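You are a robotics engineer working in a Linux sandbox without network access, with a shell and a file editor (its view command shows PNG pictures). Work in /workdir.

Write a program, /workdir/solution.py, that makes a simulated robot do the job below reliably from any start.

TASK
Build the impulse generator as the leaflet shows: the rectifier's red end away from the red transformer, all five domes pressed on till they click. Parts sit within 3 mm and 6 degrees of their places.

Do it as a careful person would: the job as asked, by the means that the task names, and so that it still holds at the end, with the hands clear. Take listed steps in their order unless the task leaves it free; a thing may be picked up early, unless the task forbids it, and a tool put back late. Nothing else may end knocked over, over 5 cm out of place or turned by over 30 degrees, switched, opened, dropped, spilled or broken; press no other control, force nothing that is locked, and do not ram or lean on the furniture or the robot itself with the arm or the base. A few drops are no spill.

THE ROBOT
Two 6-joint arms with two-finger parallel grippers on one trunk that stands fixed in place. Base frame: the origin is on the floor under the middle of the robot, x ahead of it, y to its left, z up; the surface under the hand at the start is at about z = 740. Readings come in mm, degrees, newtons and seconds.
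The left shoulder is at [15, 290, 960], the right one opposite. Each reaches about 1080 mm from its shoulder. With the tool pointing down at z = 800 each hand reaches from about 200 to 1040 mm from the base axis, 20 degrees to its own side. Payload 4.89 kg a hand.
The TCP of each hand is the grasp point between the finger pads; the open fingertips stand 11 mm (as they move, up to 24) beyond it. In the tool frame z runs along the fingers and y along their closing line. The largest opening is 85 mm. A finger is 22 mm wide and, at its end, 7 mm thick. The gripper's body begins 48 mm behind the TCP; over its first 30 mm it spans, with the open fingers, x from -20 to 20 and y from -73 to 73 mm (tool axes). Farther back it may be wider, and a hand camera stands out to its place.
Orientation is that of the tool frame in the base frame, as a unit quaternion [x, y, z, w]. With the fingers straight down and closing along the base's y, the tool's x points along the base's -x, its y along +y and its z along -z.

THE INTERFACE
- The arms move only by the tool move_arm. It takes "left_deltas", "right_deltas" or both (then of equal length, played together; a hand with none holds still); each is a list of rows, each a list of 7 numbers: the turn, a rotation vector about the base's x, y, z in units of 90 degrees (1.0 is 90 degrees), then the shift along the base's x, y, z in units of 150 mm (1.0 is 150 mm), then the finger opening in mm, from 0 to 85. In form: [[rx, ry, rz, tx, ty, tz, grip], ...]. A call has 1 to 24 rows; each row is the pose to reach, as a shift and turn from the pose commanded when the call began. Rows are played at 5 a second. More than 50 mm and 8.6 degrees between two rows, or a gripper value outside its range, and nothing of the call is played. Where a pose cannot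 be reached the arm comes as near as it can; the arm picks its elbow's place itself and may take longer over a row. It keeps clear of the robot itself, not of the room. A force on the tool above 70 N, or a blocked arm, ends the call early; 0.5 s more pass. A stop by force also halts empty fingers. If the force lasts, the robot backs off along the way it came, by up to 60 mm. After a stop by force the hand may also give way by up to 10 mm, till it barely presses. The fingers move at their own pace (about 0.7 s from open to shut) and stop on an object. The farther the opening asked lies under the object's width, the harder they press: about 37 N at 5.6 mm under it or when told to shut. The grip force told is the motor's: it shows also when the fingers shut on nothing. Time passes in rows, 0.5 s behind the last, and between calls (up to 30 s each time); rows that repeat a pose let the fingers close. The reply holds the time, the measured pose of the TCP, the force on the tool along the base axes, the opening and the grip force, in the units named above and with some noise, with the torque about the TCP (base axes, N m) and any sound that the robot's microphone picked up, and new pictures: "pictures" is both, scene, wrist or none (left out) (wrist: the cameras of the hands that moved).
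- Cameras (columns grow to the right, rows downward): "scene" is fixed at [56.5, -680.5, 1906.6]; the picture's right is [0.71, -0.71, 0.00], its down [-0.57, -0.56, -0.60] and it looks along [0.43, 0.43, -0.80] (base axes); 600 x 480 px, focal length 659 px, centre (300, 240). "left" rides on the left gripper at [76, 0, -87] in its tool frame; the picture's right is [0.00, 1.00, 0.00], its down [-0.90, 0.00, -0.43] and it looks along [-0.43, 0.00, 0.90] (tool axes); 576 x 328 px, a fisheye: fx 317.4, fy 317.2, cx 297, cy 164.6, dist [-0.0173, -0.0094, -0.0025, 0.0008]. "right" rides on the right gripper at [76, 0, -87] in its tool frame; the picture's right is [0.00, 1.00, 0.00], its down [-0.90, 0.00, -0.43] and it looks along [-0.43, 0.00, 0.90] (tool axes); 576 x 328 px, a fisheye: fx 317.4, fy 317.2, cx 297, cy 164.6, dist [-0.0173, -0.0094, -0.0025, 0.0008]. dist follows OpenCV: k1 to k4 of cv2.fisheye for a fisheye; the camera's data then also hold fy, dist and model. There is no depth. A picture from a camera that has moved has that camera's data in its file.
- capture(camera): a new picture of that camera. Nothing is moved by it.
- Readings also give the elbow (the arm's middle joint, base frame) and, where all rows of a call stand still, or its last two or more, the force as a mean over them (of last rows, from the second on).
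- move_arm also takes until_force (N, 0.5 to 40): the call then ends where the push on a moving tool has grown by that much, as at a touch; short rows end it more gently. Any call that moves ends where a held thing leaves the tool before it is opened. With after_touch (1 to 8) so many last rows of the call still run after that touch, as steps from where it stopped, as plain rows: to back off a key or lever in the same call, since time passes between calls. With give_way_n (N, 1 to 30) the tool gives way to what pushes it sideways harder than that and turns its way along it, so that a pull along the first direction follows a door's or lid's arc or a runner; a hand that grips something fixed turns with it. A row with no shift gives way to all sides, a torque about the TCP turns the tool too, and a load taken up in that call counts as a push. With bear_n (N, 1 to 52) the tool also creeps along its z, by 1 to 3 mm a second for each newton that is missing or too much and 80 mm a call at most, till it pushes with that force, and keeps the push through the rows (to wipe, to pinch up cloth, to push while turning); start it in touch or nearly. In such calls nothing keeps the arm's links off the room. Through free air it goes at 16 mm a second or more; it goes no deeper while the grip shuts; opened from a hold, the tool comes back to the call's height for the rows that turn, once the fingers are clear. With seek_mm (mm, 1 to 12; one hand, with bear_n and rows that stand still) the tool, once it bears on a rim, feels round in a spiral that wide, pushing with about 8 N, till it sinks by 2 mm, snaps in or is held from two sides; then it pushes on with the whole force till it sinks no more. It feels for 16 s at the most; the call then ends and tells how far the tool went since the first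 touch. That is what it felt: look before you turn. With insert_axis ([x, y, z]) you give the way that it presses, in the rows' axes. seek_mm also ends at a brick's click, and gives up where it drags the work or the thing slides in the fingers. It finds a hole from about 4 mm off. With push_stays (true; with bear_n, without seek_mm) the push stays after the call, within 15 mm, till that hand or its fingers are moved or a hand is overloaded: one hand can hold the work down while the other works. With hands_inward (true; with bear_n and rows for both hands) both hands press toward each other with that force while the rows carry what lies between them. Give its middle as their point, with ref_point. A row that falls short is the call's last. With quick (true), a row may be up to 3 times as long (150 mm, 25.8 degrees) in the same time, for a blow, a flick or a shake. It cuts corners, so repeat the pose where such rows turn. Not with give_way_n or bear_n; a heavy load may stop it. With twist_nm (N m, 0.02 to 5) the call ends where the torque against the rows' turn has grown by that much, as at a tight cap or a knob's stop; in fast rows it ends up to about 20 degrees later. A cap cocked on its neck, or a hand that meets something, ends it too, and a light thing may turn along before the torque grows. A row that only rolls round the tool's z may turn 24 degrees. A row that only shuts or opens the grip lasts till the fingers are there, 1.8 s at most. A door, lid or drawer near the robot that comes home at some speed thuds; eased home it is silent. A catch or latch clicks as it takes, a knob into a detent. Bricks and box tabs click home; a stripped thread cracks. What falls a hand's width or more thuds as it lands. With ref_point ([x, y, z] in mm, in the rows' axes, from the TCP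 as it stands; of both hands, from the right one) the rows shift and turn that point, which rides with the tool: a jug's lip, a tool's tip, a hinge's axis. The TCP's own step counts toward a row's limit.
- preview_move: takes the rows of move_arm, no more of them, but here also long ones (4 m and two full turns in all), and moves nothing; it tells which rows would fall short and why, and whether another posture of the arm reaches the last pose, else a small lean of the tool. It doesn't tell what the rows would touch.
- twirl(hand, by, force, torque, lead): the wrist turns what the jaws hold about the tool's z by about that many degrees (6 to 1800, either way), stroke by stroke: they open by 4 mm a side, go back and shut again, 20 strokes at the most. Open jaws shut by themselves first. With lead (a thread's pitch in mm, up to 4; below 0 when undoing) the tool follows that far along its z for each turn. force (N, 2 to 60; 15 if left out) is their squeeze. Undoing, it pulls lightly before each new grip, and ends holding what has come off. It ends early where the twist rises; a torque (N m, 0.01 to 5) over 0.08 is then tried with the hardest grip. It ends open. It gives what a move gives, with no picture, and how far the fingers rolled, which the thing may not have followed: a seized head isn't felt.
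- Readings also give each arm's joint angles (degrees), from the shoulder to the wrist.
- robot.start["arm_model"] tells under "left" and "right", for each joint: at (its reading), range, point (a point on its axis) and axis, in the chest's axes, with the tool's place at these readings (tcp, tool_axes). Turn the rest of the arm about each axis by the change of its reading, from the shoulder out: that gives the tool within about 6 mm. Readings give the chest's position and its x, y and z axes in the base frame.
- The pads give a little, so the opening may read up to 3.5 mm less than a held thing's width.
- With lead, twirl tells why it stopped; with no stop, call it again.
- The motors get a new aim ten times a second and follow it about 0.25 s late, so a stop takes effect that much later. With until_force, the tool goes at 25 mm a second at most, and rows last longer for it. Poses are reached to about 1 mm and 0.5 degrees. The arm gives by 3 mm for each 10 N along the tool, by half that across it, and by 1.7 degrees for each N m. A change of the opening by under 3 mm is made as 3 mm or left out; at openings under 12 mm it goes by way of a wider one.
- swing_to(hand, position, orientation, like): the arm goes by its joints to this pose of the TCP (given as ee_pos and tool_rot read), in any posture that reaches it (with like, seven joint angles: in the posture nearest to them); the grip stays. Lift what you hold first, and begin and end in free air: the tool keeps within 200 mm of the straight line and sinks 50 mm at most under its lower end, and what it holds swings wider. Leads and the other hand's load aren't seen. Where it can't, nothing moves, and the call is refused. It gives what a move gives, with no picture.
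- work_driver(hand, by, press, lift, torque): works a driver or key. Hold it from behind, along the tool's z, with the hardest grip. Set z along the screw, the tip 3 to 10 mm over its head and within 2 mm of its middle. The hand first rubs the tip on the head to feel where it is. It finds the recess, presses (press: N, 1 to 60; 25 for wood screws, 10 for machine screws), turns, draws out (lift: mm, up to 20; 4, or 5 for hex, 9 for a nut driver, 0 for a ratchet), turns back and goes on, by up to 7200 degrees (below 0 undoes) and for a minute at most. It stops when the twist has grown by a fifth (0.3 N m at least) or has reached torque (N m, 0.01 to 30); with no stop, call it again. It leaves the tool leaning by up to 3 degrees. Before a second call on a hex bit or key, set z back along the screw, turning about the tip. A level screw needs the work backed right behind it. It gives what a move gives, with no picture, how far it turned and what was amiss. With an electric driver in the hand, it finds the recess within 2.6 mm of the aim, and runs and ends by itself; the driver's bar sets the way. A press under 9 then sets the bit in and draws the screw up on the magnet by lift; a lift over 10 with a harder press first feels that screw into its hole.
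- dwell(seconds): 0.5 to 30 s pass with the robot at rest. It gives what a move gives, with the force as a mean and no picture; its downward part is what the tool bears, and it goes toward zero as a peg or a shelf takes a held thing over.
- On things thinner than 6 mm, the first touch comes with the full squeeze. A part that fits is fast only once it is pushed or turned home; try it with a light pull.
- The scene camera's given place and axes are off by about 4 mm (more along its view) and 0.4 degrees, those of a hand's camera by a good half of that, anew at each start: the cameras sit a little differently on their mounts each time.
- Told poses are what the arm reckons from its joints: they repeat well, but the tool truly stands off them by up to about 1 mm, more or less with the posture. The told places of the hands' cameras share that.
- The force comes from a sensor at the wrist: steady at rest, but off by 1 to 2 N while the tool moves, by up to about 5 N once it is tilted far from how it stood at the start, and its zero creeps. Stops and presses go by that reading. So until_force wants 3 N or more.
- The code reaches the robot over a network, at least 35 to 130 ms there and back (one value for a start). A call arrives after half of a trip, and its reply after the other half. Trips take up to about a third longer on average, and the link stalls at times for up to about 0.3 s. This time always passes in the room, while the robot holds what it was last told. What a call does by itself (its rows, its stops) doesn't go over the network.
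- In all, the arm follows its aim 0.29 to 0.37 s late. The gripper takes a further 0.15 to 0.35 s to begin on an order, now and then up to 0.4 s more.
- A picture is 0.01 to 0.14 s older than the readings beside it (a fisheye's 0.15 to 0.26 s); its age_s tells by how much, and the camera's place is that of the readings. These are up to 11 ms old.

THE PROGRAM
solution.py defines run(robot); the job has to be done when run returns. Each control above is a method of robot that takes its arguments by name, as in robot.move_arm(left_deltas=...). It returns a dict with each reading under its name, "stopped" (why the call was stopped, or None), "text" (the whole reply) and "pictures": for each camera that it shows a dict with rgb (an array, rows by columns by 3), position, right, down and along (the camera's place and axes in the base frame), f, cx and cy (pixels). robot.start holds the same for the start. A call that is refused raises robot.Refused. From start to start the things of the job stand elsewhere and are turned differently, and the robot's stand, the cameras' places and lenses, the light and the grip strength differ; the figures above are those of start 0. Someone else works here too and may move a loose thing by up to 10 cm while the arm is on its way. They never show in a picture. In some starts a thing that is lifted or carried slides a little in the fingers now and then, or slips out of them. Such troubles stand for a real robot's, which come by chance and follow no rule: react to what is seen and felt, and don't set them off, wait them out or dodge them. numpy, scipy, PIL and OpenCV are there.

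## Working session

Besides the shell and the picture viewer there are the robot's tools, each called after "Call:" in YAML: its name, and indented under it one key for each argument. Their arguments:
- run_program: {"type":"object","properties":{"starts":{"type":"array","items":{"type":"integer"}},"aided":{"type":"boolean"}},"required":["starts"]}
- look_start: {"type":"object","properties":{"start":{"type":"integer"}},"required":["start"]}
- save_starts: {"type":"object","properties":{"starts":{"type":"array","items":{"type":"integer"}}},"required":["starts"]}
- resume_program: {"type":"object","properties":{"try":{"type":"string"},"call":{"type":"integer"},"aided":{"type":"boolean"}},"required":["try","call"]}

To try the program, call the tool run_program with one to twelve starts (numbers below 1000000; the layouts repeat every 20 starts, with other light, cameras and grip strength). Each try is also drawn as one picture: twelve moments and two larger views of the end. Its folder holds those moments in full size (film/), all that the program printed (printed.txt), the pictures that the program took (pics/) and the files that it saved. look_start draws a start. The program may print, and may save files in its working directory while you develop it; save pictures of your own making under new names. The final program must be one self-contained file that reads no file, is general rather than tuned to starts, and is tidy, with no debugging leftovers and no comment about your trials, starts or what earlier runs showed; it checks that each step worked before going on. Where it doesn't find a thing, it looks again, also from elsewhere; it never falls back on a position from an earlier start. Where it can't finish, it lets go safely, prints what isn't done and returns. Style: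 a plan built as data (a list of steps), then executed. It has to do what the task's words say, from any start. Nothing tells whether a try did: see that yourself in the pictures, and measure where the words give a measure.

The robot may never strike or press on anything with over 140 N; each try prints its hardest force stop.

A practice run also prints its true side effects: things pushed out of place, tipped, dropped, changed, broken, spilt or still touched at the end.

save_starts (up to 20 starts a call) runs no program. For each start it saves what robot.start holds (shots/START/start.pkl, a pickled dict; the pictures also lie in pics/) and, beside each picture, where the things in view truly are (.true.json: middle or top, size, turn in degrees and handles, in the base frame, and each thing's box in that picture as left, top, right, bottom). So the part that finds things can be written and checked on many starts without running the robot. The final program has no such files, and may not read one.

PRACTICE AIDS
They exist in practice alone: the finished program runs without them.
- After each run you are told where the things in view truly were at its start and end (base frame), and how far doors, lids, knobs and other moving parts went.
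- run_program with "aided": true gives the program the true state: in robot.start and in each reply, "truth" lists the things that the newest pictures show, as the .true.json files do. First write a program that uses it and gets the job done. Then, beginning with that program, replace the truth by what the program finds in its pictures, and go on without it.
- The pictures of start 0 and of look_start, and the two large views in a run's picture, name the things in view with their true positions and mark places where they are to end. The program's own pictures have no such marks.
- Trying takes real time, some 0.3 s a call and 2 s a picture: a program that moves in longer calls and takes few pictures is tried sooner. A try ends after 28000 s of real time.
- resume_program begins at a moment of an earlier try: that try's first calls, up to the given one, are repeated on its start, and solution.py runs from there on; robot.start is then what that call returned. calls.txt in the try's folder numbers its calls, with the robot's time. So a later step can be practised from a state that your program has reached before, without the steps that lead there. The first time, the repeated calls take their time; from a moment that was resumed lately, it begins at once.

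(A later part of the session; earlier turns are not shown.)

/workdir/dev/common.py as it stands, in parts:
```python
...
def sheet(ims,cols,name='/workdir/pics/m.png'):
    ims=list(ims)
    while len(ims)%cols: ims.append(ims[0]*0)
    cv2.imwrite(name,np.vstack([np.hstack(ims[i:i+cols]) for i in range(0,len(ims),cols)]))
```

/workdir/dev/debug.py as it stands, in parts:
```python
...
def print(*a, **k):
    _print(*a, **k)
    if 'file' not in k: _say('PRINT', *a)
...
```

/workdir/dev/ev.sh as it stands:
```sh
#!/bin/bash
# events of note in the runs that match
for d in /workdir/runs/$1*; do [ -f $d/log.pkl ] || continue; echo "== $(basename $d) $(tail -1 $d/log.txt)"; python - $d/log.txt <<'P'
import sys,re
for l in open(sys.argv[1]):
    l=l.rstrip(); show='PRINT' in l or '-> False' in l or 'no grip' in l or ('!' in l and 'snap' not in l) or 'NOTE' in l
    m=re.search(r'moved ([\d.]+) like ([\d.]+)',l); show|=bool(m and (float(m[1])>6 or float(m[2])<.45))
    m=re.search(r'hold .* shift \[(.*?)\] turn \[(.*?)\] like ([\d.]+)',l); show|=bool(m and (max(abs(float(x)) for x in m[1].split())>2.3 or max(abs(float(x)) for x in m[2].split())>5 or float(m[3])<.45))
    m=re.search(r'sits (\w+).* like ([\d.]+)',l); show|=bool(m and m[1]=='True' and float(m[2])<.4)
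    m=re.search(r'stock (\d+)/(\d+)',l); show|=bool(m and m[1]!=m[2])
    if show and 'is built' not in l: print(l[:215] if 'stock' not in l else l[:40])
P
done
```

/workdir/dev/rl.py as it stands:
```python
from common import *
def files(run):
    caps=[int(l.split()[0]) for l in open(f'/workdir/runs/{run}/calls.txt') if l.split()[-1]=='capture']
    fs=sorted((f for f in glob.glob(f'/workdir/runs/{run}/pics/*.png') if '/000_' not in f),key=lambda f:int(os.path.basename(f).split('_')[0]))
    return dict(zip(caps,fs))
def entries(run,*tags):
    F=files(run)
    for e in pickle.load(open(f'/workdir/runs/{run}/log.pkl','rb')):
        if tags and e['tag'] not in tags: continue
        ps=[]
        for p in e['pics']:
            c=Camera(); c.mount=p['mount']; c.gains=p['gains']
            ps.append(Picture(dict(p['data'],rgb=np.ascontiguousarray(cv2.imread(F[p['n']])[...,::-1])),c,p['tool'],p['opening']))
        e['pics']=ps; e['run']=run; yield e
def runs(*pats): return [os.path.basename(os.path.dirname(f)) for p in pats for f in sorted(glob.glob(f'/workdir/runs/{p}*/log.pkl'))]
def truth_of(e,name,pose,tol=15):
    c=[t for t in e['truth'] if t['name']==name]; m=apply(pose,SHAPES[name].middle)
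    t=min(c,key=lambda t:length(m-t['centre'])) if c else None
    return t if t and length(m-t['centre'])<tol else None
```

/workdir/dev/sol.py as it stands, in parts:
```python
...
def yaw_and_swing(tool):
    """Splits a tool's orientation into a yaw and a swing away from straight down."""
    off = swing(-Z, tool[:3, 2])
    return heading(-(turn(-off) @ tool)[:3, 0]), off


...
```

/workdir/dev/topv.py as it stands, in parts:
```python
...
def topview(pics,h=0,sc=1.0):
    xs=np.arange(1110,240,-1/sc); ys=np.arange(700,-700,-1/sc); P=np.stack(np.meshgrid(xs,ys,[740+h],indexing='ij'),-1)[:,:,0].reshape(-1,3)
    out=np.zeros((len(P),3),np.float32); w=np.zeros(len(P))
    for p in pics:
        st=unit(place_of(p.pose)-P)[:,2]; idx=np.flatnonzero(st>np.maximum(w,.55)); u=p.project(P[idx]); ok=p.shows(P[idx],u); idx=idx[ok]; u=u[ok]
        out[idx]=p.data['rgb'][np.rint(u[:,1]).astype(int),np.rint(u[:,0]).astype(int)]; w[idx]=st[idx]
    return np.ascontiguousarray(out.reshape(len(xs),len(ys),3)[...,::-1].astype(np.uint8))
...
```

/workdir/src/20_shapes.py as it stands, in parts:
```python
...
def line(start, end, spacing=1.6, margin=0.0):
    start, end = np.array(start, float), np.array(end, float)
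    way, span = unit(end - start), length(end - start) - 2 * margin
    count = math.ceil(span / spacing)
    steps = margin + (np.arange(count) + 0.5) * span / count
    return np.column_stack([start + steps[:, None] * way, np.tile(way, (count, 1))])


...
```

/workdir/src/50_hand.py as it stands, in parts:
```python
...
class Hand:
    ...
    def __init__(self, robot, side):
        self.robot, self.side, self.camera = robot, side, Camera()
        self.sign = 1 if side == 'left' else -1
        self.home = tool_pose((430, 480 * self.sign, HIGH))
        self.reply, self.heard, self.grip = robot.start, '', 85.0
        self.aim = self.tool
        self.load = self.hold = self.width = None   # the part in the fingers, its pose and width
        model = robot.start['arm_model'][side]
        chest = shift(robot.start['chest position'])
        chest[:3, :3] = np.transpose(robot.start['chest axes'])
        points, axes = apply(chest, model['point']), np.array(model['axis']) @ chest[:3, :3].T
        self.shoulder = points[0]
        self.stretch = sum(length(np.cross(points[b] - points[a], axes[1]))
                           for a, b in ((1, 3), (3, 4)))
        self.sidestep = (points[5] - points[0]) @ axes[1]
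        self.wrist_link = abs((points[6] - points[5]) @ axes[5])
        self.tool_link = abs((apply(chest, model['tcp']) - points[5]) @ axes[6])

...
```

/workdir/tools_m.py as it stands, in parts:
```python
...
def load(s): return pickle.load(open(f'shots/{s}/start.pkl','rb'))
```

```bash
cd /workdir && bash dev/ev.sh 019
```

```text
== 019_start201 [480 1024s] END cpu 204
[86 198s]   hold blue capacitor shift [-0.2  0.3 -0.1] turn [ 3.3 -0.   7.4] like 0.47 open 36.0 err [0.9 1.  0.1] yaw -3.3 tilt 0.3/0 | before err [ 0.6  0.8 -0. ] yaw 4.8 tilt 0.3/0
[91 205s]   lower blue capacitor -> False at [ 745.3 -244.8  835.1] yaw -17 off 24 part [ 745.5 -244.5  807. ]
[110 244s]   hold tail resistor shift [0.5 0.5 4.5] turn [ 0.  -0.2 -0.8] like 0.76 open 32.9 err [-0.6  0.6  0.4] yaw -0.1 tilt 0.1/0 | before err [0.  0.3 4.9] yaw -0.9 tilt 0.1/0
[192 408s]   hold connecting cup shift [-0.7  0.3  5.5] turn [ 0.  -0.5 -0. ] like 0.67 open 42.0 err [ 0.4  0.7 -0.7] yaw 1.6 tilt 0.3/0 | before err [-0.3  0.6  4.8] yaw 1.6 tilt 0.2/0
[208 441s]    ! stopped in row 14 (left hand): the held thing left the tool; the commanded pose is now the measured one heard: thud
[208 441s] PRINT fit the connecting cup at yellow: the left arm was stopped: stopped in row 14 (left hand): the held thing left the tool; the commanded pose is now the measured one
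== 019_start205 [560 1252s] END cpu 221
[74 197s]   hold rectifier stick shift [-0.1  0.1  0.1] turn [-0. -0. -0.] like 0.43 open 17.3 err [ 0.5  0.2 -0.5] yaw 0.3 tilt 0.1/2 | before err [ 0.4  0.2 -0.5] yaw 0.3 tilt 0.1/2
[147 339s]   lower yellow capacitor -> False at [489.6 -90.6 834.8] yaw 11 off 0 part [489.7 -89.6 807. ]
[326 707s] PRINT fit the corona dome at red: the fingers missed the corona dome
[491 1074s]    ! stopped in row 6 (right hand): the held thing left the tool; the commanded pose is now the measured one
[491 1074s] PRINT fit the corona dome at yellow: the right arm was stopped: stopped in row 6 (right hand): the held thing left the tool; the commanded pose is now the measured one
== 019_start206 [658 1562s] END cpu 399
[135 322s]   lower tail resistor -> False at [590.6 -95.9 835.5] yaw -17 off 0 part [590.3 -96.  807. ]
[168 384s] PRINT fit the connecting cup at red: the fingers missed the connecting cup
[267 635s]   lower connecting cup -> False at [590.7 -96.1 873.2] yaw -43 off 0 part [590.4 -96.1 861.6]
[274 646s]   lower connecting cup -> False at [590.4 -96.3 873. ] yaw -46 off 0 part [590.5 -96.1 861.6]
[386 886s]    ! stopped in row 7 (left hand): the held thing left the tool; the commanded pose is now the measured one
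[386 886s] PRINT fit the corona dome at red: the left arm was stopped: stopped in row 7 (left hand): the held thing left the tool; the commanded pose is now the measured one
[439 1046s]   hold corona dome shift [-1.5 -0.6  3.6] turn [ 0. -0. -0.] like 0.65 open 41.3 err [ 2.  -0.5  0.8] yaw -0.0 tilt 0.2/0 | before err [ 0.4 -0.8  4.4] yaw -0.0 tilt 0.2/0
[521 1198s]    ! stopped in row 11 (right hand): the held thing left the tool; the commanded pose is now the measured one heard: thud
[521 1198s] PRINT fit the corona dome at white: the right arm was stopped: stopped in row 11 (right hand): the held thing left the tool; the commanded pose is now the measured one
[569 1351s] NOTE hand_over corona dome from left pitch 142
[585 1394s] NOTE taken over
[637 1504s] NOTE hand_over corona dome from right pitch 142
[640 1512s]   hold corona dome shift [-1.4  0.7  3.2] turn [-0. -0.  0.] like 0.85 open 41.9 err [-272.6  139.3  138.7] yaw 0.0 tilt 149.8/0 | before err [-272.9  137.7  141.8] yaw 0.0 tilt 149.8/0
[653 1550s] NOTE taken over
[656 1558s]   hold corona dome shift [-0.3 -0.3 -6.4] turn [ 0.  0. -0.] like 0.54 open 40.8 err [-214.1   10.7   -6. ] yaw -0.0 tilt 0.2/0 | before err [-215.6   11.4  -12.2] yaw -0.0 tilt 0.2/0
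[656 1558s] PRINT fit the corona dome at yellow: the corona dome cannot be put down as it is held
[658 1562s] PRINT fit the corona dome at yellow: the corona dome cannot be put down as it is held
[658 1562s] PRINT fit the corona dome at yellow: the corona dome cannot be put down as it is held
[658 1562s] PRINT fit the corona dome at yellow: the corona dome cannot be put down as it is held
[658 1562s] PRINT fit the corona dome at yellow: the corona dome cannot be put down as it is held
[658 1562s] PRINT fit the corona dome at yellow: the corona dome cannot be put down as it is held
[658 1562s] PRINT fit the corona dome at yellow: the corona dome cannot be put down as it is held
[658 1562s] PRINT fit the corona dome at yellow: the corona dome cannot be put down as it is held
[658 1562s] PRINT Stopping: it was tried eight times. Not done: fit the corona dome at yellow press the corona dome at yellow
[658 1562s] PRINT The hands are not clear: the corona dome cannot be put down as it is held
== 019_start208 [424 878s] END cpu 95
== 019_start211 [433 928s] END cpu 94
[57 171s]   hold green resistor shift [-0.5  0.1 -0.1] turn [0. 0. 0.] like 0.36 open 17.5 err [1.6 0.1 0.1] yaw 0.2 tilt 0.2/0 | before err [ 1.1 -0.1  0. ] yaw 0.2 tilt 0.2/0
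[79 214s]   lower support insulator -> False at [695.4  60.2 835.1] yaw 5 off 0 part [696.   60.2 807. ]
== 019_start213 [627 1477s] END cpu 382
[204 449s]    ! stopped in row 8 (left hand): the held thing left the tool; the commanded pose is now the measured one heard: thud
[204 449s] PRINT fit the connecting cup at yellow: the left arm was stopped: stopped in row 8 (left hand): the held thing left the tool; the commanded pose is now the measured one
[265 628s]    ! stopped in row 8 (left hand): the held thing left the tool; the commanded pose is now the measured one heard: thud
[265 628s] PRINT fit the rectifier stick at red and brown: the left arm was stopped: stopped in row 8 (left hand): the held thing left the tool; the commanded pose is now the measured one
[459 1059s]    ! stopped in row 6 (right hand): the held thing left the tool; the commanded pose is now the measured one
[459 1059s] PRINT fit the corona dome at blue: the right arm was stopped: stopped in row 6 (right hand): the held thing left the tool; the commanded pose is now the measured one
[536 1258s]    ! stopped in row 9 (right hand): the held thing left the tool; the commanded pose is now the measured one heard: thud
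[536 1258s] PRINT fit the corona dome at white: the right arm was stopped: stopped in row 9 (right hand): the held thing left the tool; the commanded pose is now the measured one
== 019_start216 [428 851s] END cpu 71
[90 196s]   lower blue capacitor -> False at [644.8 -95.3 835. ] yaw -31 off 0 part [645.1 -95.  807. ]
== 019_start217 [63 179s] END cpu 65
[61 176s]   hold rectifier stick shift [ 0.  -0.2 -3.2] turn [ 0.  -4.1  0. ] like 0.65 open 17.6 err [ 1.  -0.4  0.2] yaw 0.1 tilt 4.2/11 | before err [ 1.  -0.2 -3. ] yaw 0.1 tilt 0.1/11
[61 176s] PRINT fit the support insulator at brown: the rectifier stick cannot be put down as it is held
[63 179s] PRINT fit the support insulator at brown: the rectifier stick cannot be put down as it is held
[63 179s] PRINT fit the support insulator at brown: the rectifier stick cannot be put down as it is held
[63 179s] PRINT fit the support insulator at brown: the rectifier stick cannot be put down as it is held
[63 179s] PRINT fit the support insulator at brown: the rectifier stick cannot be put down as it is held
[63 179s] PRINT fit the support insulator at brown: the rectifier stick cannot be put down as it is held
[63 179s] PRINT fit the support insulator at brown: the rectifier stick cannot be put down as it is held
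[63 179s] PRINT fit the support insulator at brown: the rectifier stick cannot be put down as it is held
[63 179s] PRINT Stopping: it was tried eight times. Not done: fit the support insulator at brown fit the blue capacitor at blue fit the tail resistor at white fit the yellow capacitor at yellow fit the connecting cu
[63 179s] PRINT The hands are not clear: the rectifier stick cannot be put down as it is held
```

```bash
cd /workdir && cut -c1-250 runs/019_start217/log.txt | head -14; echo; grep -n "" runs/019_start206/log.txt | sed -n '/637 1504s/,$p' | cut -c1-250 | head -30; echo; cut -c1-200 runs/019_start205/log.txt | grep -v "touch\|sits\|hold \|lower" | head -90
```

```text
[0 0s] start 217 /workdir/runs/019_start217
[49 118s] stock 18/18 cpu 49 plate [695.2 -40.3 754. ] [('yello', 620, 194, 787), ('blue ', 929, 374, 787), ('suppo', 538, 75, 787), ('tail ', 520, 364, 787), ('conne', 733, 293, 757), ('conne', 535, 187, 757), ('conne', 691, 373, 757), ('conne', 642
[49 118s] STEP fit the support insulator at brown cpu 59
[54 158s]   close rectifier stick [585.7 -78.9 754.9] moved 5.8 like 0.57 err [ 0.7 -0.9 -3.1] yaw 0.5 tilt 11.9/20
[59 171s]   picked rectifier stick by left [574.7 -73.6 769.9] yaw -26 off 12 open 17.6 hold [-8.9  0.  17.2]
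[61 176s]   hold rectifier stick shift [ 0.  -0.2 -3.2] turn [ 0.  -4.1  0. ] like 0.65 open 17.6 err [ 1.  -0.4  0.2] yaw 0.1 tilt 4.2/11 | before err [ 1.  -0.2 -3. ] yaw 0.1 tilt 0.1/11
[61 176s] PRINT fit the support insulator at brown: the rectifier stick cannot be put down as it is held
[63 179s] PRINT fit the support insulator at brown: the rectifier stick cannot be put down as it is held
[63 179s] PRINT fit the support insulator at brown: the rectifier stick cannot be put down as it is held
[63 179s] PRINT fit the support insulator at brown: the rectifier stick cannot be put down as it is held
[63 179s] PRINT fit the support insulator at brown: the rectifier stick cannot be put down as it is held
[63 179s] PRINT fit the support insulator at brown: the rectifier stick cannot be put down as it is held
[63 179s] PRINT fit the support insulator at brown: the rectifier stick cannot be put down as it is held
[63 179s] PRINT fit the support insulator at brown: the rectifier stick cannot be put down as it is held

183:[637 1504s]   picked corona dome by right [ 851.6 -197.6  772.4] yaw -90 off 38 open 41.9 hold [ 2.6 -0.  14.6]
184:[637 1504s] NOTE hand_over corona dome from right pitch 142
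185:[640 1512s]   hold corona dome shift [-1.4  0.7  3.2] turn [-0. -0.  0.] like 0.85 open 41.9 err [-272.6  139.3  138.7] yaw 0.0 tilt 149.8/0 | before err [-272.9  137.7  141.8] yaw 0.0 tilt 149.8/0
186:[646 1528s]   close corona dome [ 426.6  262.7 1262.7] moved 4.1 like 0.85 err [-268.4  147.7  379.7] yaw -0.0 tilt 30.3/0
187:[650 1537s]   picked corona dome by left [ 427.6  270.2 1275.1] yaw -43 off 25 open 42.4 hold [-5.6  0.  25.9]
188:[653 1550s] NOTE taken over
189:[656 1558s]   hold corona dome shift [-0.3 -0.3 -6.4] turn [ 0.  0. -0.] like 0.54 open 40.8 err [-214.1   10.7   -6. ] yaw -0.0 tilt 0.2/0 | before err [-215.6   11.4  -12.2] yaw -0.0 tilt 0.2/0
190:[656 1558s] PRINT fit the corona dome at yellow: the corona dome cannot be put down as it is held
191:[658 1562s] PRINT fit the corona dome at yellow: the corona dome cannot be put down as it is held
192:[658 1562s] PRINT fit the corona dome at yellow: the corona dome cannot be put down as it is held
193:[658 1562s] PRINT fit the corona dome at yellow: the corona dome cannot be put down as it is held
194:[658 1562s] PRINT fit the corona dome at yellow: the corona dome cannot be put down as it is held
195:[658 1562s] PRINT fit the corona dome at yellow: the corona dome cannot be put down as it is held
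196:[658 1562s] PRINT fit the corona dome at yellow: the corona dome cannot be put down as it is held
197:[658 1562s] PRINT fit the corona dome at yellow: the corona dome cannot be put down as it is held
198:[658 1562s] PRINT Stopping: it was tried eight times. Not done: fit the corona dome at yellow press the corona dome at yellow
199:[658 1562s] PRINT The hands are not clear: the corona dome cannot be put down as it is held
200:[658 1562s] END cpu 399

[0 0s] start 205 /workdir/runs/019_start205
[45 107s] stock 18/18 cpu 44 plate [545.1 -90.1 754. ] [('yello', 602, 89, 787), ('blue ', 630, 176, 787), ('suppo', 465, 179, 787), ('tail ', 603, 303, 787), ('conne', 373, 0, 757), ('conne', 545, 18
[45 107s] STEP fit the support insulator at brown cpu 54
[49 139s]   close green resistor [ 518.9 -234.7  763. ] moved 1.0 like 0.64 err [-0.1  0.3  0. ] yaw 0.6 tilt 0.0/16
[59 163s]    stop text: stopped in row 10 (right hand): the force on the tool changed by as much as was asked; the commanded pose now lies on the row's line, as far along as the tool got
[68 181s]   close rectifier stick [652.4 -60.9 758.7] moved 1.1 like 0.73 err [-0.6  0.1 -0.3] yaw 0.7 tilt 21.1/20
[85 219s]   close support insulator [464.6 179.  787. ] moved 0.3 like 0.50 err [-0.4  0.   0. ] yaw -4.6 tilt 0.0/0
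[99 243s] STEP fit the blue capacitor at blue cpu 62
[102 252s]   close blue capacitor [630.  176.1 787. ] moved 0.2 like 0.54 err [0.  0.1 0. ] yaw 2.7 tilt 0.0/0
[116 277s] STEP fit the tail resistor at white cpu 63
[118 282s]   close tail resistor [602.8 303.3 787. ] moved 0.2 like 0.83 err [-0.2  0.3  0. ] yaw 0.8 tilt 0.0/0
[133 309s] STEP fit the yellow capacitor at yellow cpu 64
[136 319s]   close yellow capacitor [601.7  89.3 787. ] moved 0.5 like 0.53 err [-0.3  0.3  0. ] yaw -1.0 tilt 0.0/0
[157 353s] STEP fit the connecting cup at red cpu 66
[160 362s]   close connecting cup [358.1 141.  757. ] moved 0.2 like 0.72 err [ 0.1 -0.   0. ] yaw -0.2 tilt 0.0/0
[174 388s] STEP fit the connecting cup at brown cpu 67
[176 393s]   close connecting cup [ 3.732e+02 -1.000e-01  7.570e+02] moved 0.5 like 0.64 err [ 0.2 -0.1  0. ] yaw -0.1 tilt 0.0/0
[190 419s] STEP fit the connecting cup at blue cpu 68
[193 430s]   close connecting cup [544.3 185.  757. ] moved 0.5 like 0.67 err [-0.7 -0.   0. ] yaw -0.4 tilt 0.0/0
[207 457s] STEP fit the connecting cup at white cpu 70
[210 464s]   close connecting cup [435.5 286.6 757. ] moved 0.1 like 0.66 err [-0.5  0.6  0. ] yaw -0.0 tilt 0.0/0
[225 493s] STEP fit the connecting cup at yellow cpu 71
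[227 498s]   close connecting cup [732.4 206.7 757. ] moved 0.2 like 0.64 err [ 0.4 -0.3  0. ] yaw -1.3 tilt 0.0/0
[241 526s] STEP fit the rectifier stick at red and brown cpu 72
[246 539s]   close rectifier stick [ 726.  -463.8  749. ] moved 3.6 like 0.61 err [1.  0.2 0. ] yaw 0.3 tilt 0.0/18
[261 570s] STEP fit the green resistor at brown and blue cpu 74
[265 579s]   close green resistor [ 510.8 -454.9  749. ] moved 0.2 like 0.63 err [0.8 0.1 0. ] yaw 0.0 tilt 0.0/18
[280 610s] STEP fit the spark gap tube at blue and white cpu 76
[284 619s]   close spark gap tube [ 616.1 -463.8  749. ] moved 1.6 like 0.63 err [0.1 0.2 0. ] yaw -0.1 tilt 0.0/0
[298 647s] STEP fit the orange resistor at white and yellow cpu 77
[302 655s]   close orange resistor [ 408.3 -299.9  749. ] moved 0.5 like 0.69 err [0.3 0.1 0. ] yaw -0.3 tilt 0.0/0
[317 687s] STEP fit the corona dome at red cpu 79
[321 696s]   close corona dome [ 434.1 -385.2  752. ] moved 0.5 like 0.80 err [ 0.1 -0.2  0. ] yaw 0.0 tilt 0.0/0
[326 707s] PRINT fit the corona dome at red: the fingers missed the corona dome
[368 810s] stock 5/5 cpu 64 plate [545.1 -90.1 754. ] [('coron', 376, -144, 752), ('coron', 397, -460, 752), ('coron', 384, -73, 752), ('coron', 751, -386, 752), ('coron', 387, -329, 752)]
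[372 848s]   close corona dome [ 376.3 -144.3  752. ] moved 0.6 like 0.81 err [-11.7 184.7   0. ] yaw 0.0 tilt 0.0/0
[386 875s] STEP press the corona dome at red cpu 148
[395 888s]    ! None heard: snap
[396 890s] STEP fit the corona dome at brown cpu 148
[401 905s]   close corona dome [385.3 -72.  752. ] moved 1.6 like 0.88 err [ -2.7 257.    0. ] yaw 0.0 tilt 0.0/0
[415 932s] STEP press the corona dome at brown cpu 151
[423 944s]    ! None heard: snap
[424 946s] STEP fit the corona dome at blue cpu 151
[429 961s]   close corona dome [ 750.4 -386.5  752. ] moved 0.5 like 0.71 err [-0.6 -1.5  0. ] yaw 0.0 tilt 0.0/0
[443 987s] STEP press the corona dome at blue cpu 155
[452 999s]    ! None heard: snap
[453 1001s] STEP fit the corona dome at white cpu 155
[457 1010s]   close corona dome [ 388. -329.  752.] moved 0.7 like 0.82 err [-0.  0.  0.] yaw 0.0 tilt 0.0/0
[472 1039s] STEP press the corona dome at white cpu 157
[480 1050s]    ! None heard: snap
[481 1052s] STEP fit the corona dome at yellow cpu 157
[486 1063s]   close corona dome [ 397.  -459.5  752. ] moved 0.4 like 0.84 err [-0.   0.5  0. ] yaw 0.0 tilt 0.0/0
[491 1074s]    ! stopped in row 6 (right hand): the held thing left the tool; the commanded pose is now the measured one
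[491 1074s] PRINT fit the corona dome at yellow: the right arm was stopped: stopped in row 6 (right hand): the held thing left the tool; the commanded pose is now the measured one
[532 1170s] stock 1/1 cpu 62 plate [545.1 -90.1 754. ] [('coron', 427, -433, 752)]
[537 1211s]   close corona dome [ 427.7 -432.9  752. ] moved 0.9 like 0.87 err [-0.3  0.1  0. ] yaw 0.0 tilt 0.0/0
[551 1238s] STEP press the corona dome at yellow cpu 221
[558 1248s]    ! None heard: snap
[560 1252s] PRINT The impulse generator is built.
[560 1252s] END cpu 221
```

View /workdir/runs/019_start205/film.png

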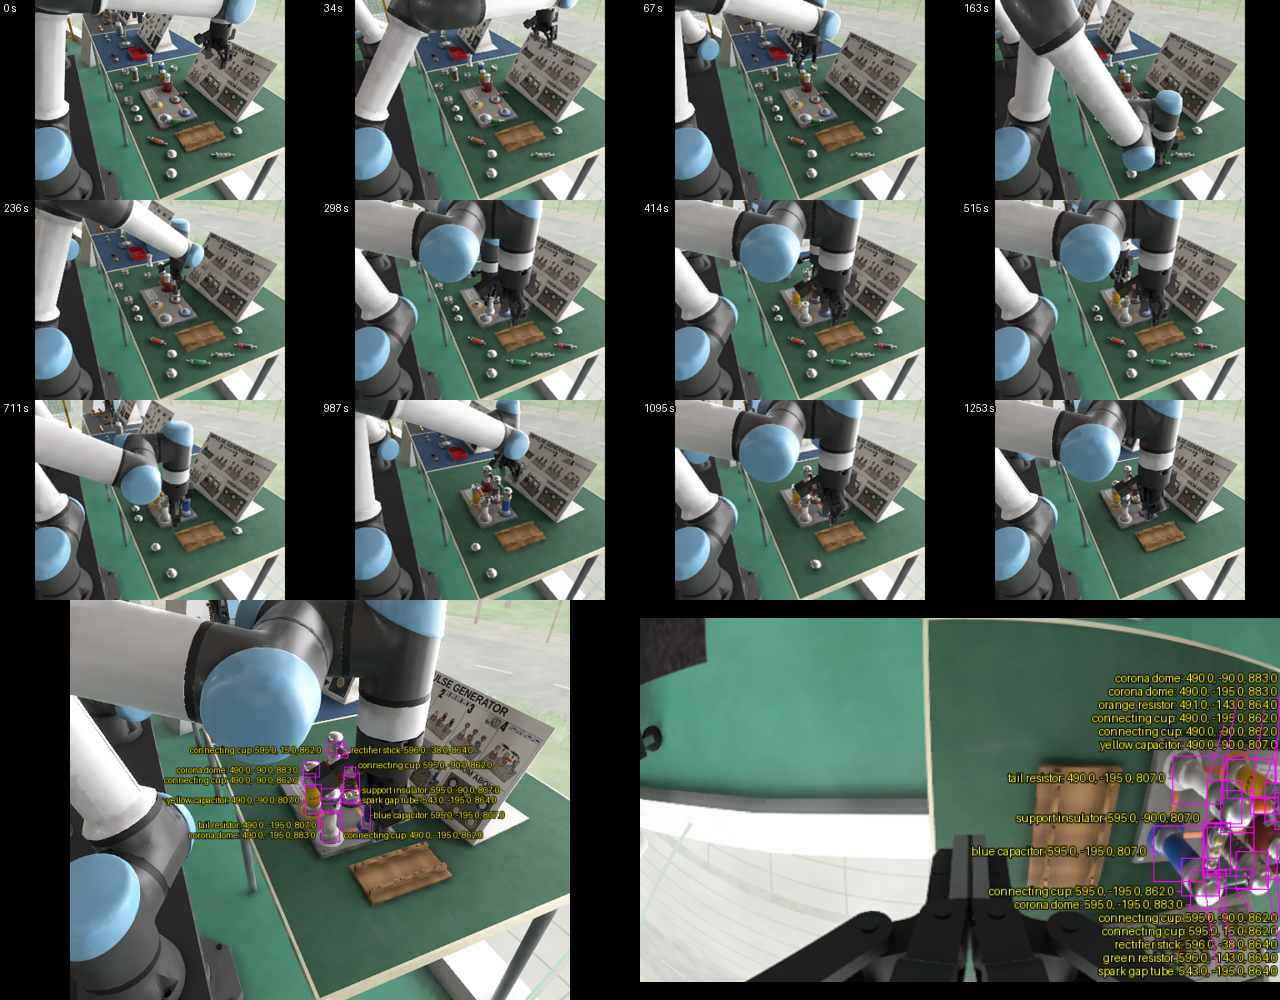

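```bash
cd /workdir && python - <<'P'
import sys
sys.path.insert(0,'dev')
from rl import *
F=files('019_start205')
L=pickle.load(open('runs/019_start205/log.pkl','rb'))
ims=[]
for e in L:
    if e['tag']=='stock':
        print(e['call'],e['table'].tolist(),[(t['name'],t['centre'],t['yaw'],t['size']) for t in e['truth'] if 'leaf' in t['name']])
        for p in e['pics']:
            if p['side']=='left' and p['tool'][1,3]>300:
                im=cv2.imread(F[p['n']]); cv2.putText(im,f"{p['n']} {p['tool'][:3,3].round()} {yaw_and_swing(p['tool'])[0]:.0f}",(3,14),0,.5,(0,255,255),1); ims.append(im)
print(len(ims))
sheet(ims[:9],3)
P
python - <<'P'
import json,glob
for f in sorted(glob.glob('/workdir/shots/5/pics/*.true.json'))+sorted(glob.glob('/workdir/shots/5/*.true.json')):
    d=json.load(open(f)); d=d['things'] if isinstance(d,dict) else d
    print(f,sorted({t['name'] for t in d}))
P
```

```text
45 [[330.0, -517.0], [1107.0, 338.0]] []
368 [[330.0, -517.0], [1107.0, 338.0]] []
532 [[330.0, -517.0], [1107.0, 338.0]] []
9
/workdir/shots/5/pics/000_left.true.json ['blue capacitor', 'connecting cup', 'corona dome', 'green resistor', 'orange resistor', 'rectifier stick', 'spark gap tube', 'support insulator', 'tail resistor', 'yellow capacitor']
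/workdir/shots/5/pics/000_right.true.json ['blue capacitor', 'connecting cup', 'corona dome', 'green resistor', 'orange resistor', 'rectifier stick', 'spark gap tube', 'support insulator', 'tail resistor', 'yellow capacitor']
/workdir/shots/5/pics/000_scene.true.json ['blue capacitor', 'connecting cup', 'corona dome', 'green resistor', 'orange resistor', 'rectifier stick', 'spark gap tube', 'support insulator', 'tail resistor', 'yellow capacitor']
```

View /workdir/pics/m.png

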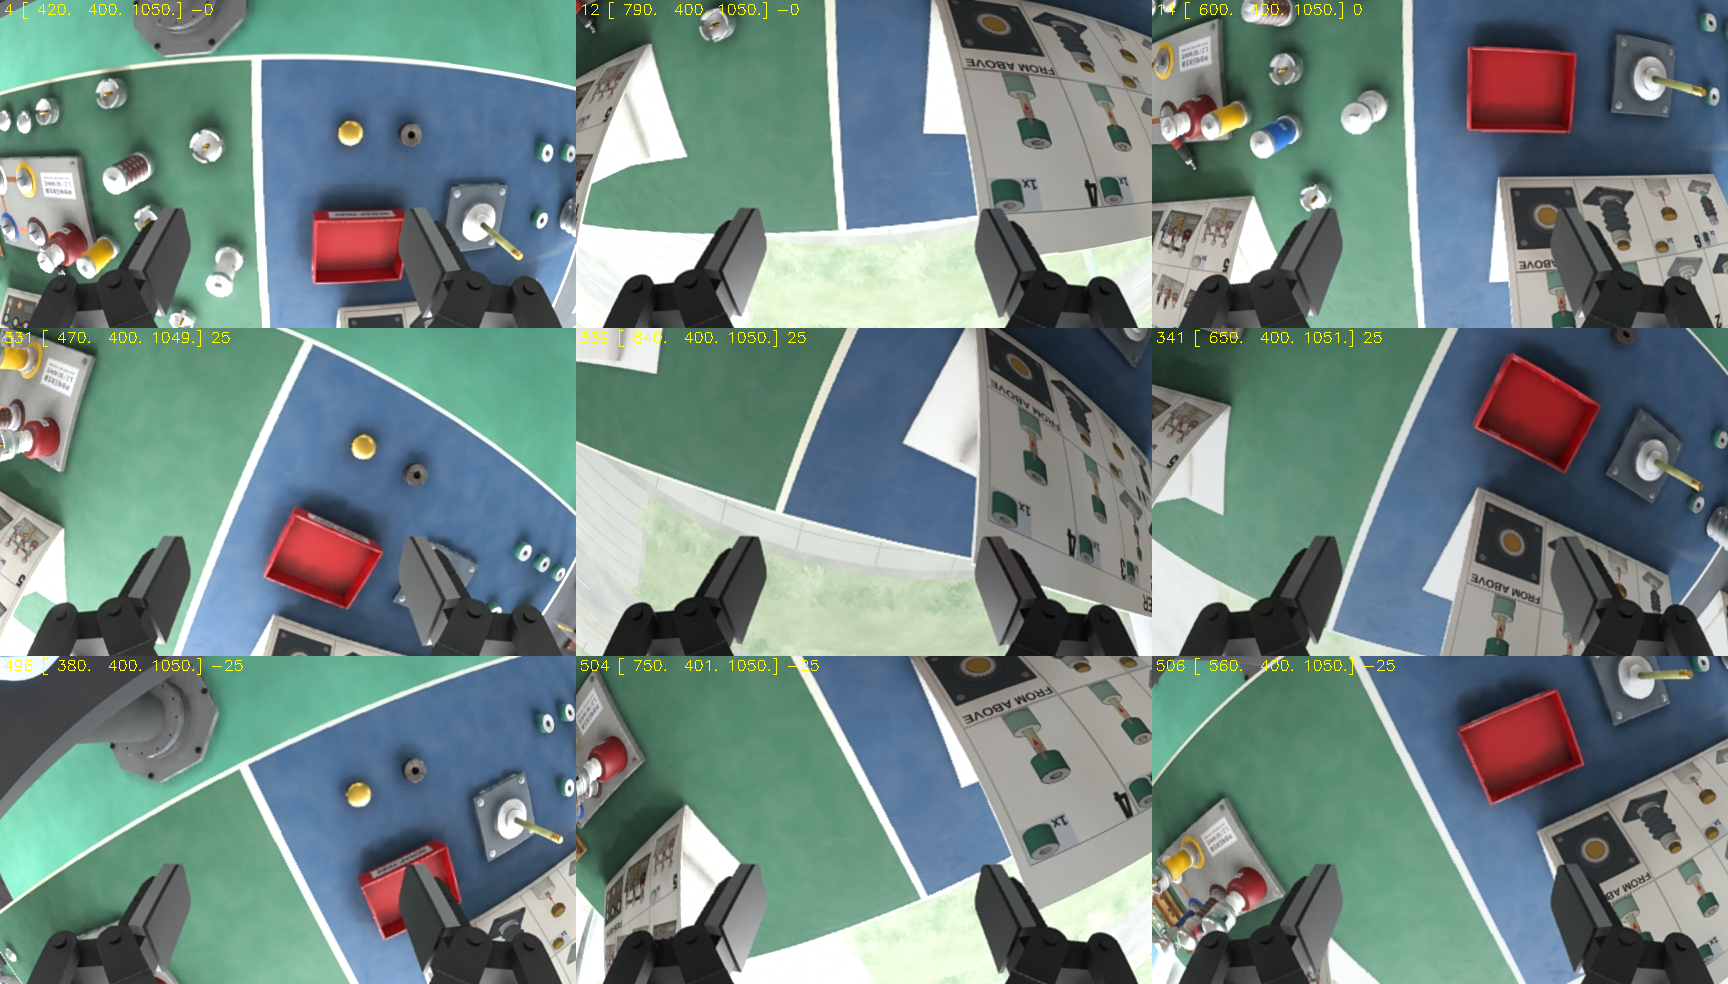

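```bash
cd /workdir && cat dev/topv.py; python - <<'P'
import sys
sys.path.insert(0,'dev')
from rl import *
from topv import topview
ims=[]
for f in sorted(glob.glob('runs/019_start205/film/*.png')):
    im=cv2.imread(f); 
    c=cv2.resize(im[:200,100:400],None,fx=1.4,fy=1.4); cv2.putText(c,os.path.basename(f),(3,14),0,.5,(0,255,255),1); ims.append(c)
print(im.shape)
sheet(ims,4)
ims=[]
for e in entries('019_start205','stock'):
    t=topview([p for p in e['pics'][:6]],0,1.0)[:700,:450].copy()
    for x in range(400,1101,100): cv2.line(t,(0,1110-x),(449,1110-x),(0,255,255),1)
    for y in range(300,701,100): cv2.line(t,(700-y,0),(700-y,699),(0,255,255),1)
    ims.append(t)
sheet(ims,3,'/workdir/pics/m2.png')
P
```

```text
from rl import *
def topview(pics,h=0,sc=1.0):
    xs=np.arange(1110,240,-1/sc); ys=np.arange(700,-700,-1/sc); P=np.stack(np.meshgrid(xs,ys,[740+h],indexing='ij'),-1)[:,:,0].reshape(-1,3)
    out=np.zeros((len(P),3),np.float32); w=np.zeros(len(P))
    for p in pics:
        st=unit(place_of(p.pose)-P)[:,2]; idx=np.flatnonzero(st>np.maximum(w,.55)); u=p.project(P[idx]); ok=p.shows(P[idx],u); idx=idx[ok]; u=u[ok]
        out[idx]=p.data['rgb'][np.rint(u[:,1]).astype(int),np.rint(u[:,0]).astype(int)]; w[idx]=st[idx]
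    return np.ascontiguousarray(out.reshape(len(xs),len(ys),3)[...,::-1].astype(np.uint8))
if __name__=='__main__':
    ims=[]
    for a in sys.argv[1:]:
        run,k=a.split(':'); e=list(entries(run,'stock'))[int(k)]; im=topview(e['pics'][:12],10,.8)
        q=lambda x,y:(int((700-y)*.8),int((1110-x)*.8))
        cv2.rectangle(im,q(*e['table'][0]),q(*e['table'][1]),(0,255,255),1)
        for n,p in e['loose']: cv2.circle(im,q(*Thing(n,p).middle[:2]),2,(255,0,255),-1)
        ims.append(im)
    sheet(ims,1)
(400, 640, 3)
```

View /workdir/pics/m.png

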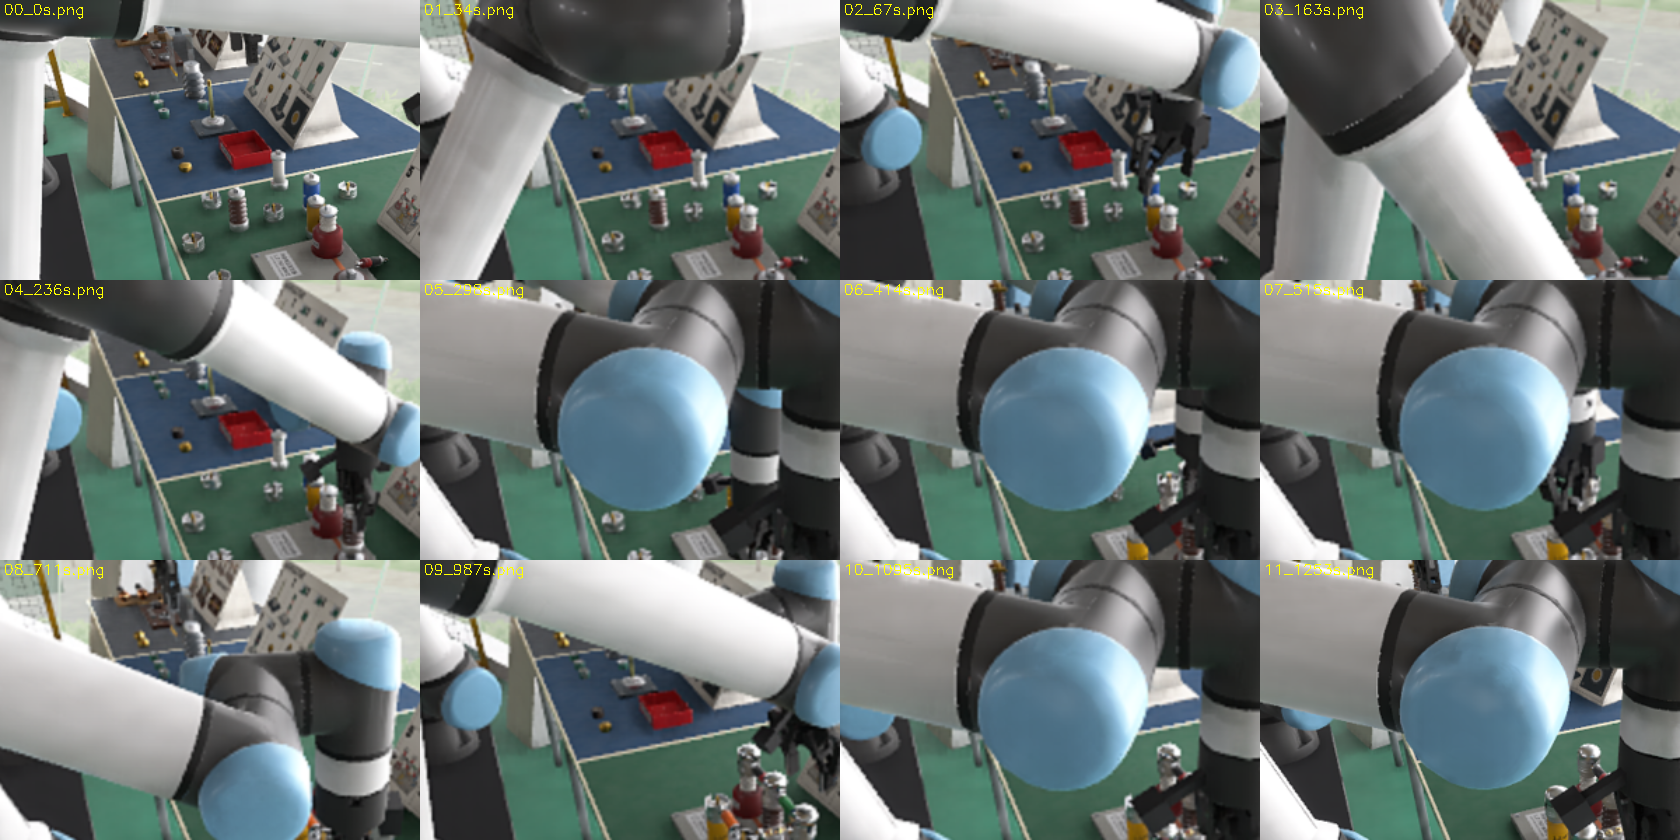

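View /workdir/pics/m2.png

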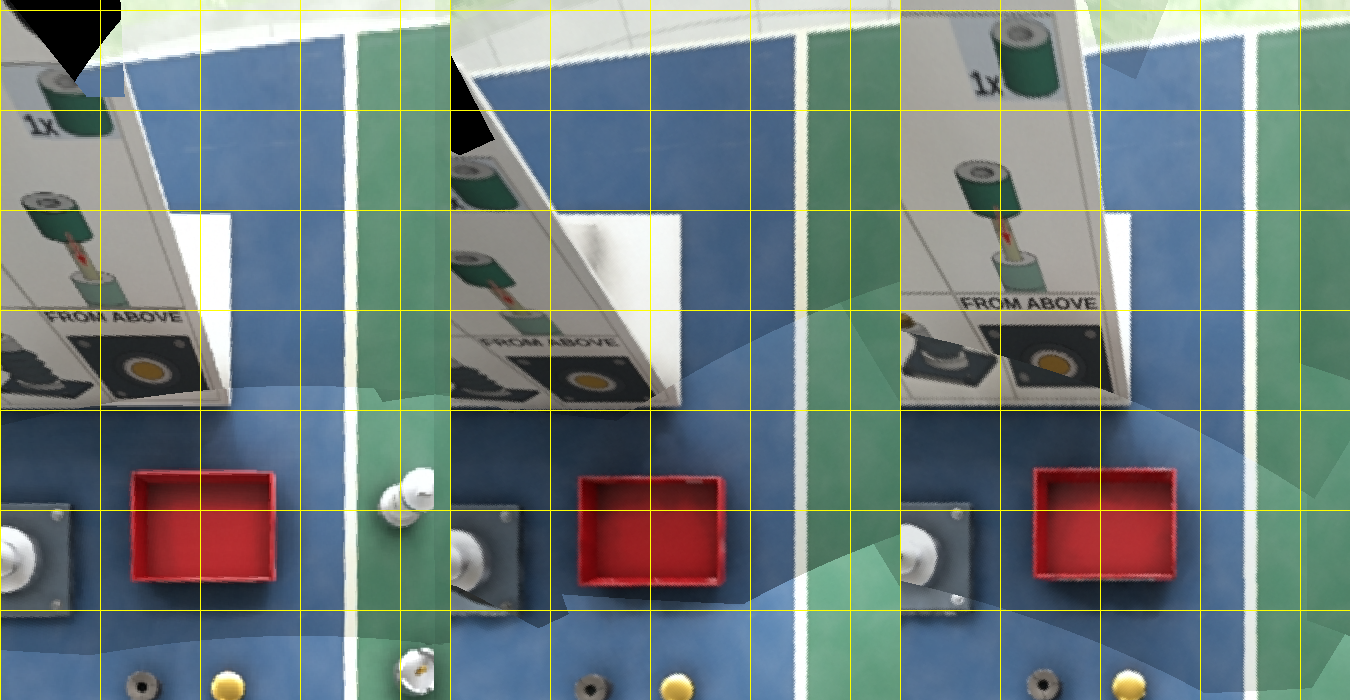

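```bash
cd /workdir && python - <<'P'
import sys
sys.path.insert(0,'dev')
from rl import *
for run in runs('017','018','019'):
    L=pickle.load(open(f'runs/{run}/log.pkl','rb'))
    for k,e in enumerate(x for x in L if x['tag']=='stock'):
        ps=[p for p in e['pics'][12 if k else 18:] if p['tool'][2,3]<1000]
        if ps: print(run,e['call'],'ymax',e['table'][1,1],[(p['side'][0],*p['tool'][:3,3].round().astype(int).tolist(),round(yaw_and_swing(p['tool'])[0])) for p in ps])
ims=[cv2.resize(p.data['rgb'][...,::-1],None,fx=1.2,fy=1.2) for p in list(entries('019_start205','stock'))[2]['pics'][12:]]
sheet(ims,2)
P
```

```text
Traceback (most recent call last):
  File "<stdin>", line 10, in <module>
  File "/workdir/dev/common.py", line 34, in sheet
    cv2.imwrite(name,np.vstack([np.hstack(ims[i:i+cols]) for i in range(0,len(ims),cols)]))
                     ~~~~~~~~~^^^^^^^^^^^^^^^^^^^^^^^^^^^^^^^^^^^^^^^^^^^^^^^^^^^^^^^^^^^^
ValueError: need at least one array to concatenate
```

View /workdir/pics/m.png

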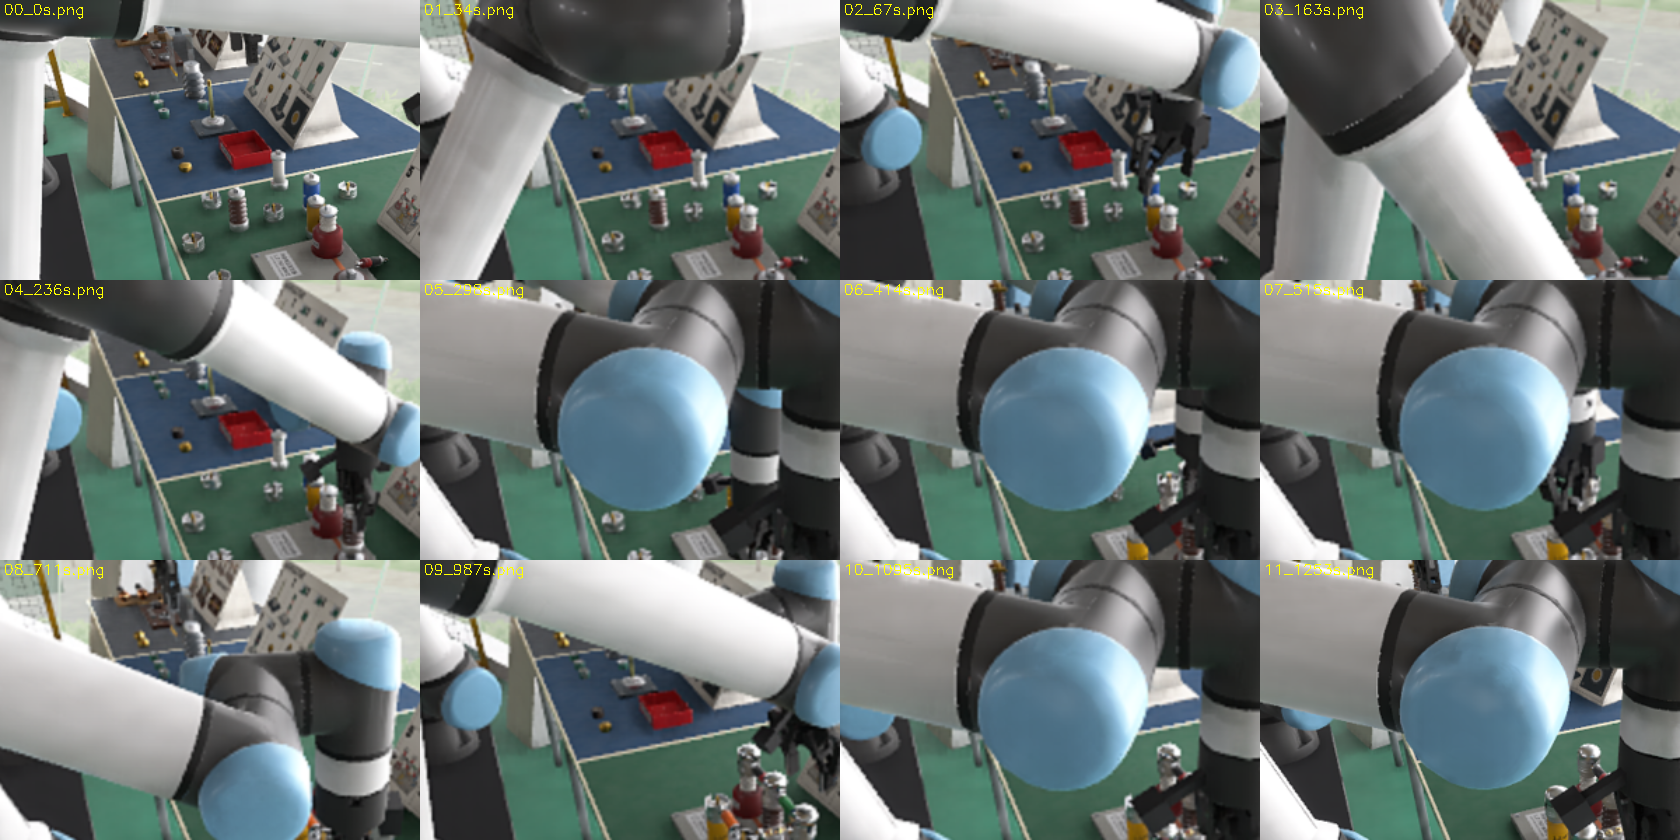

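```bash
cd /workdir && sed -n '520,536p' runs/019_start205/calls.txt | cut -c1-200; python - <<'P'
import sys,json
sys.path.insert(0,'dev')
from rl import *
F=files('019_start205'); ims=[]
for n,f in F.items():
    if 520<=n<=537:
        d=json.load(open(f[:-4]+'.json')); print(n,os.path.basename(f),np.round(d['position']))
        im=cv2.imread(f); cv2.putText(im,f"{n} {np.round(d['position'])}",(3,14),0,.5,(0,255,255),1); ims.append(im)
sheet(ims,3)
P
```

```text
520 1114.9 s move_arm
521 1119.1 s move_arm
522 1119.2 s capture
523 1151.0 s move_arm
524 1151.1 s capture
525 1153.0 s move_arm
526 1156.9 s move_arm
527 1157.0 s capture
528 1161.9 s move_arm
529 1162.0 s capture
530 1166.0 s move_arm
531 1170.2 s move_arm
532 1170.3 s capture
533 1205.8 s move_arm
534 1206.7 s move_arm
535 1206.8 s capture
536 1210.7 s move_arm
522 572_right.png [ 450. -156.  986.]
524 574_right.png [ 349. -432.  986.]
527 578_left.png [ 850.  430. 1044.]
529 580_left.png [420.  23. 989.]
532 583_right.png [419. -21. 987.]
535 586_right.png [ 454. -361.  972.]
537 588_right.png [ 355. -406.  971.]
```

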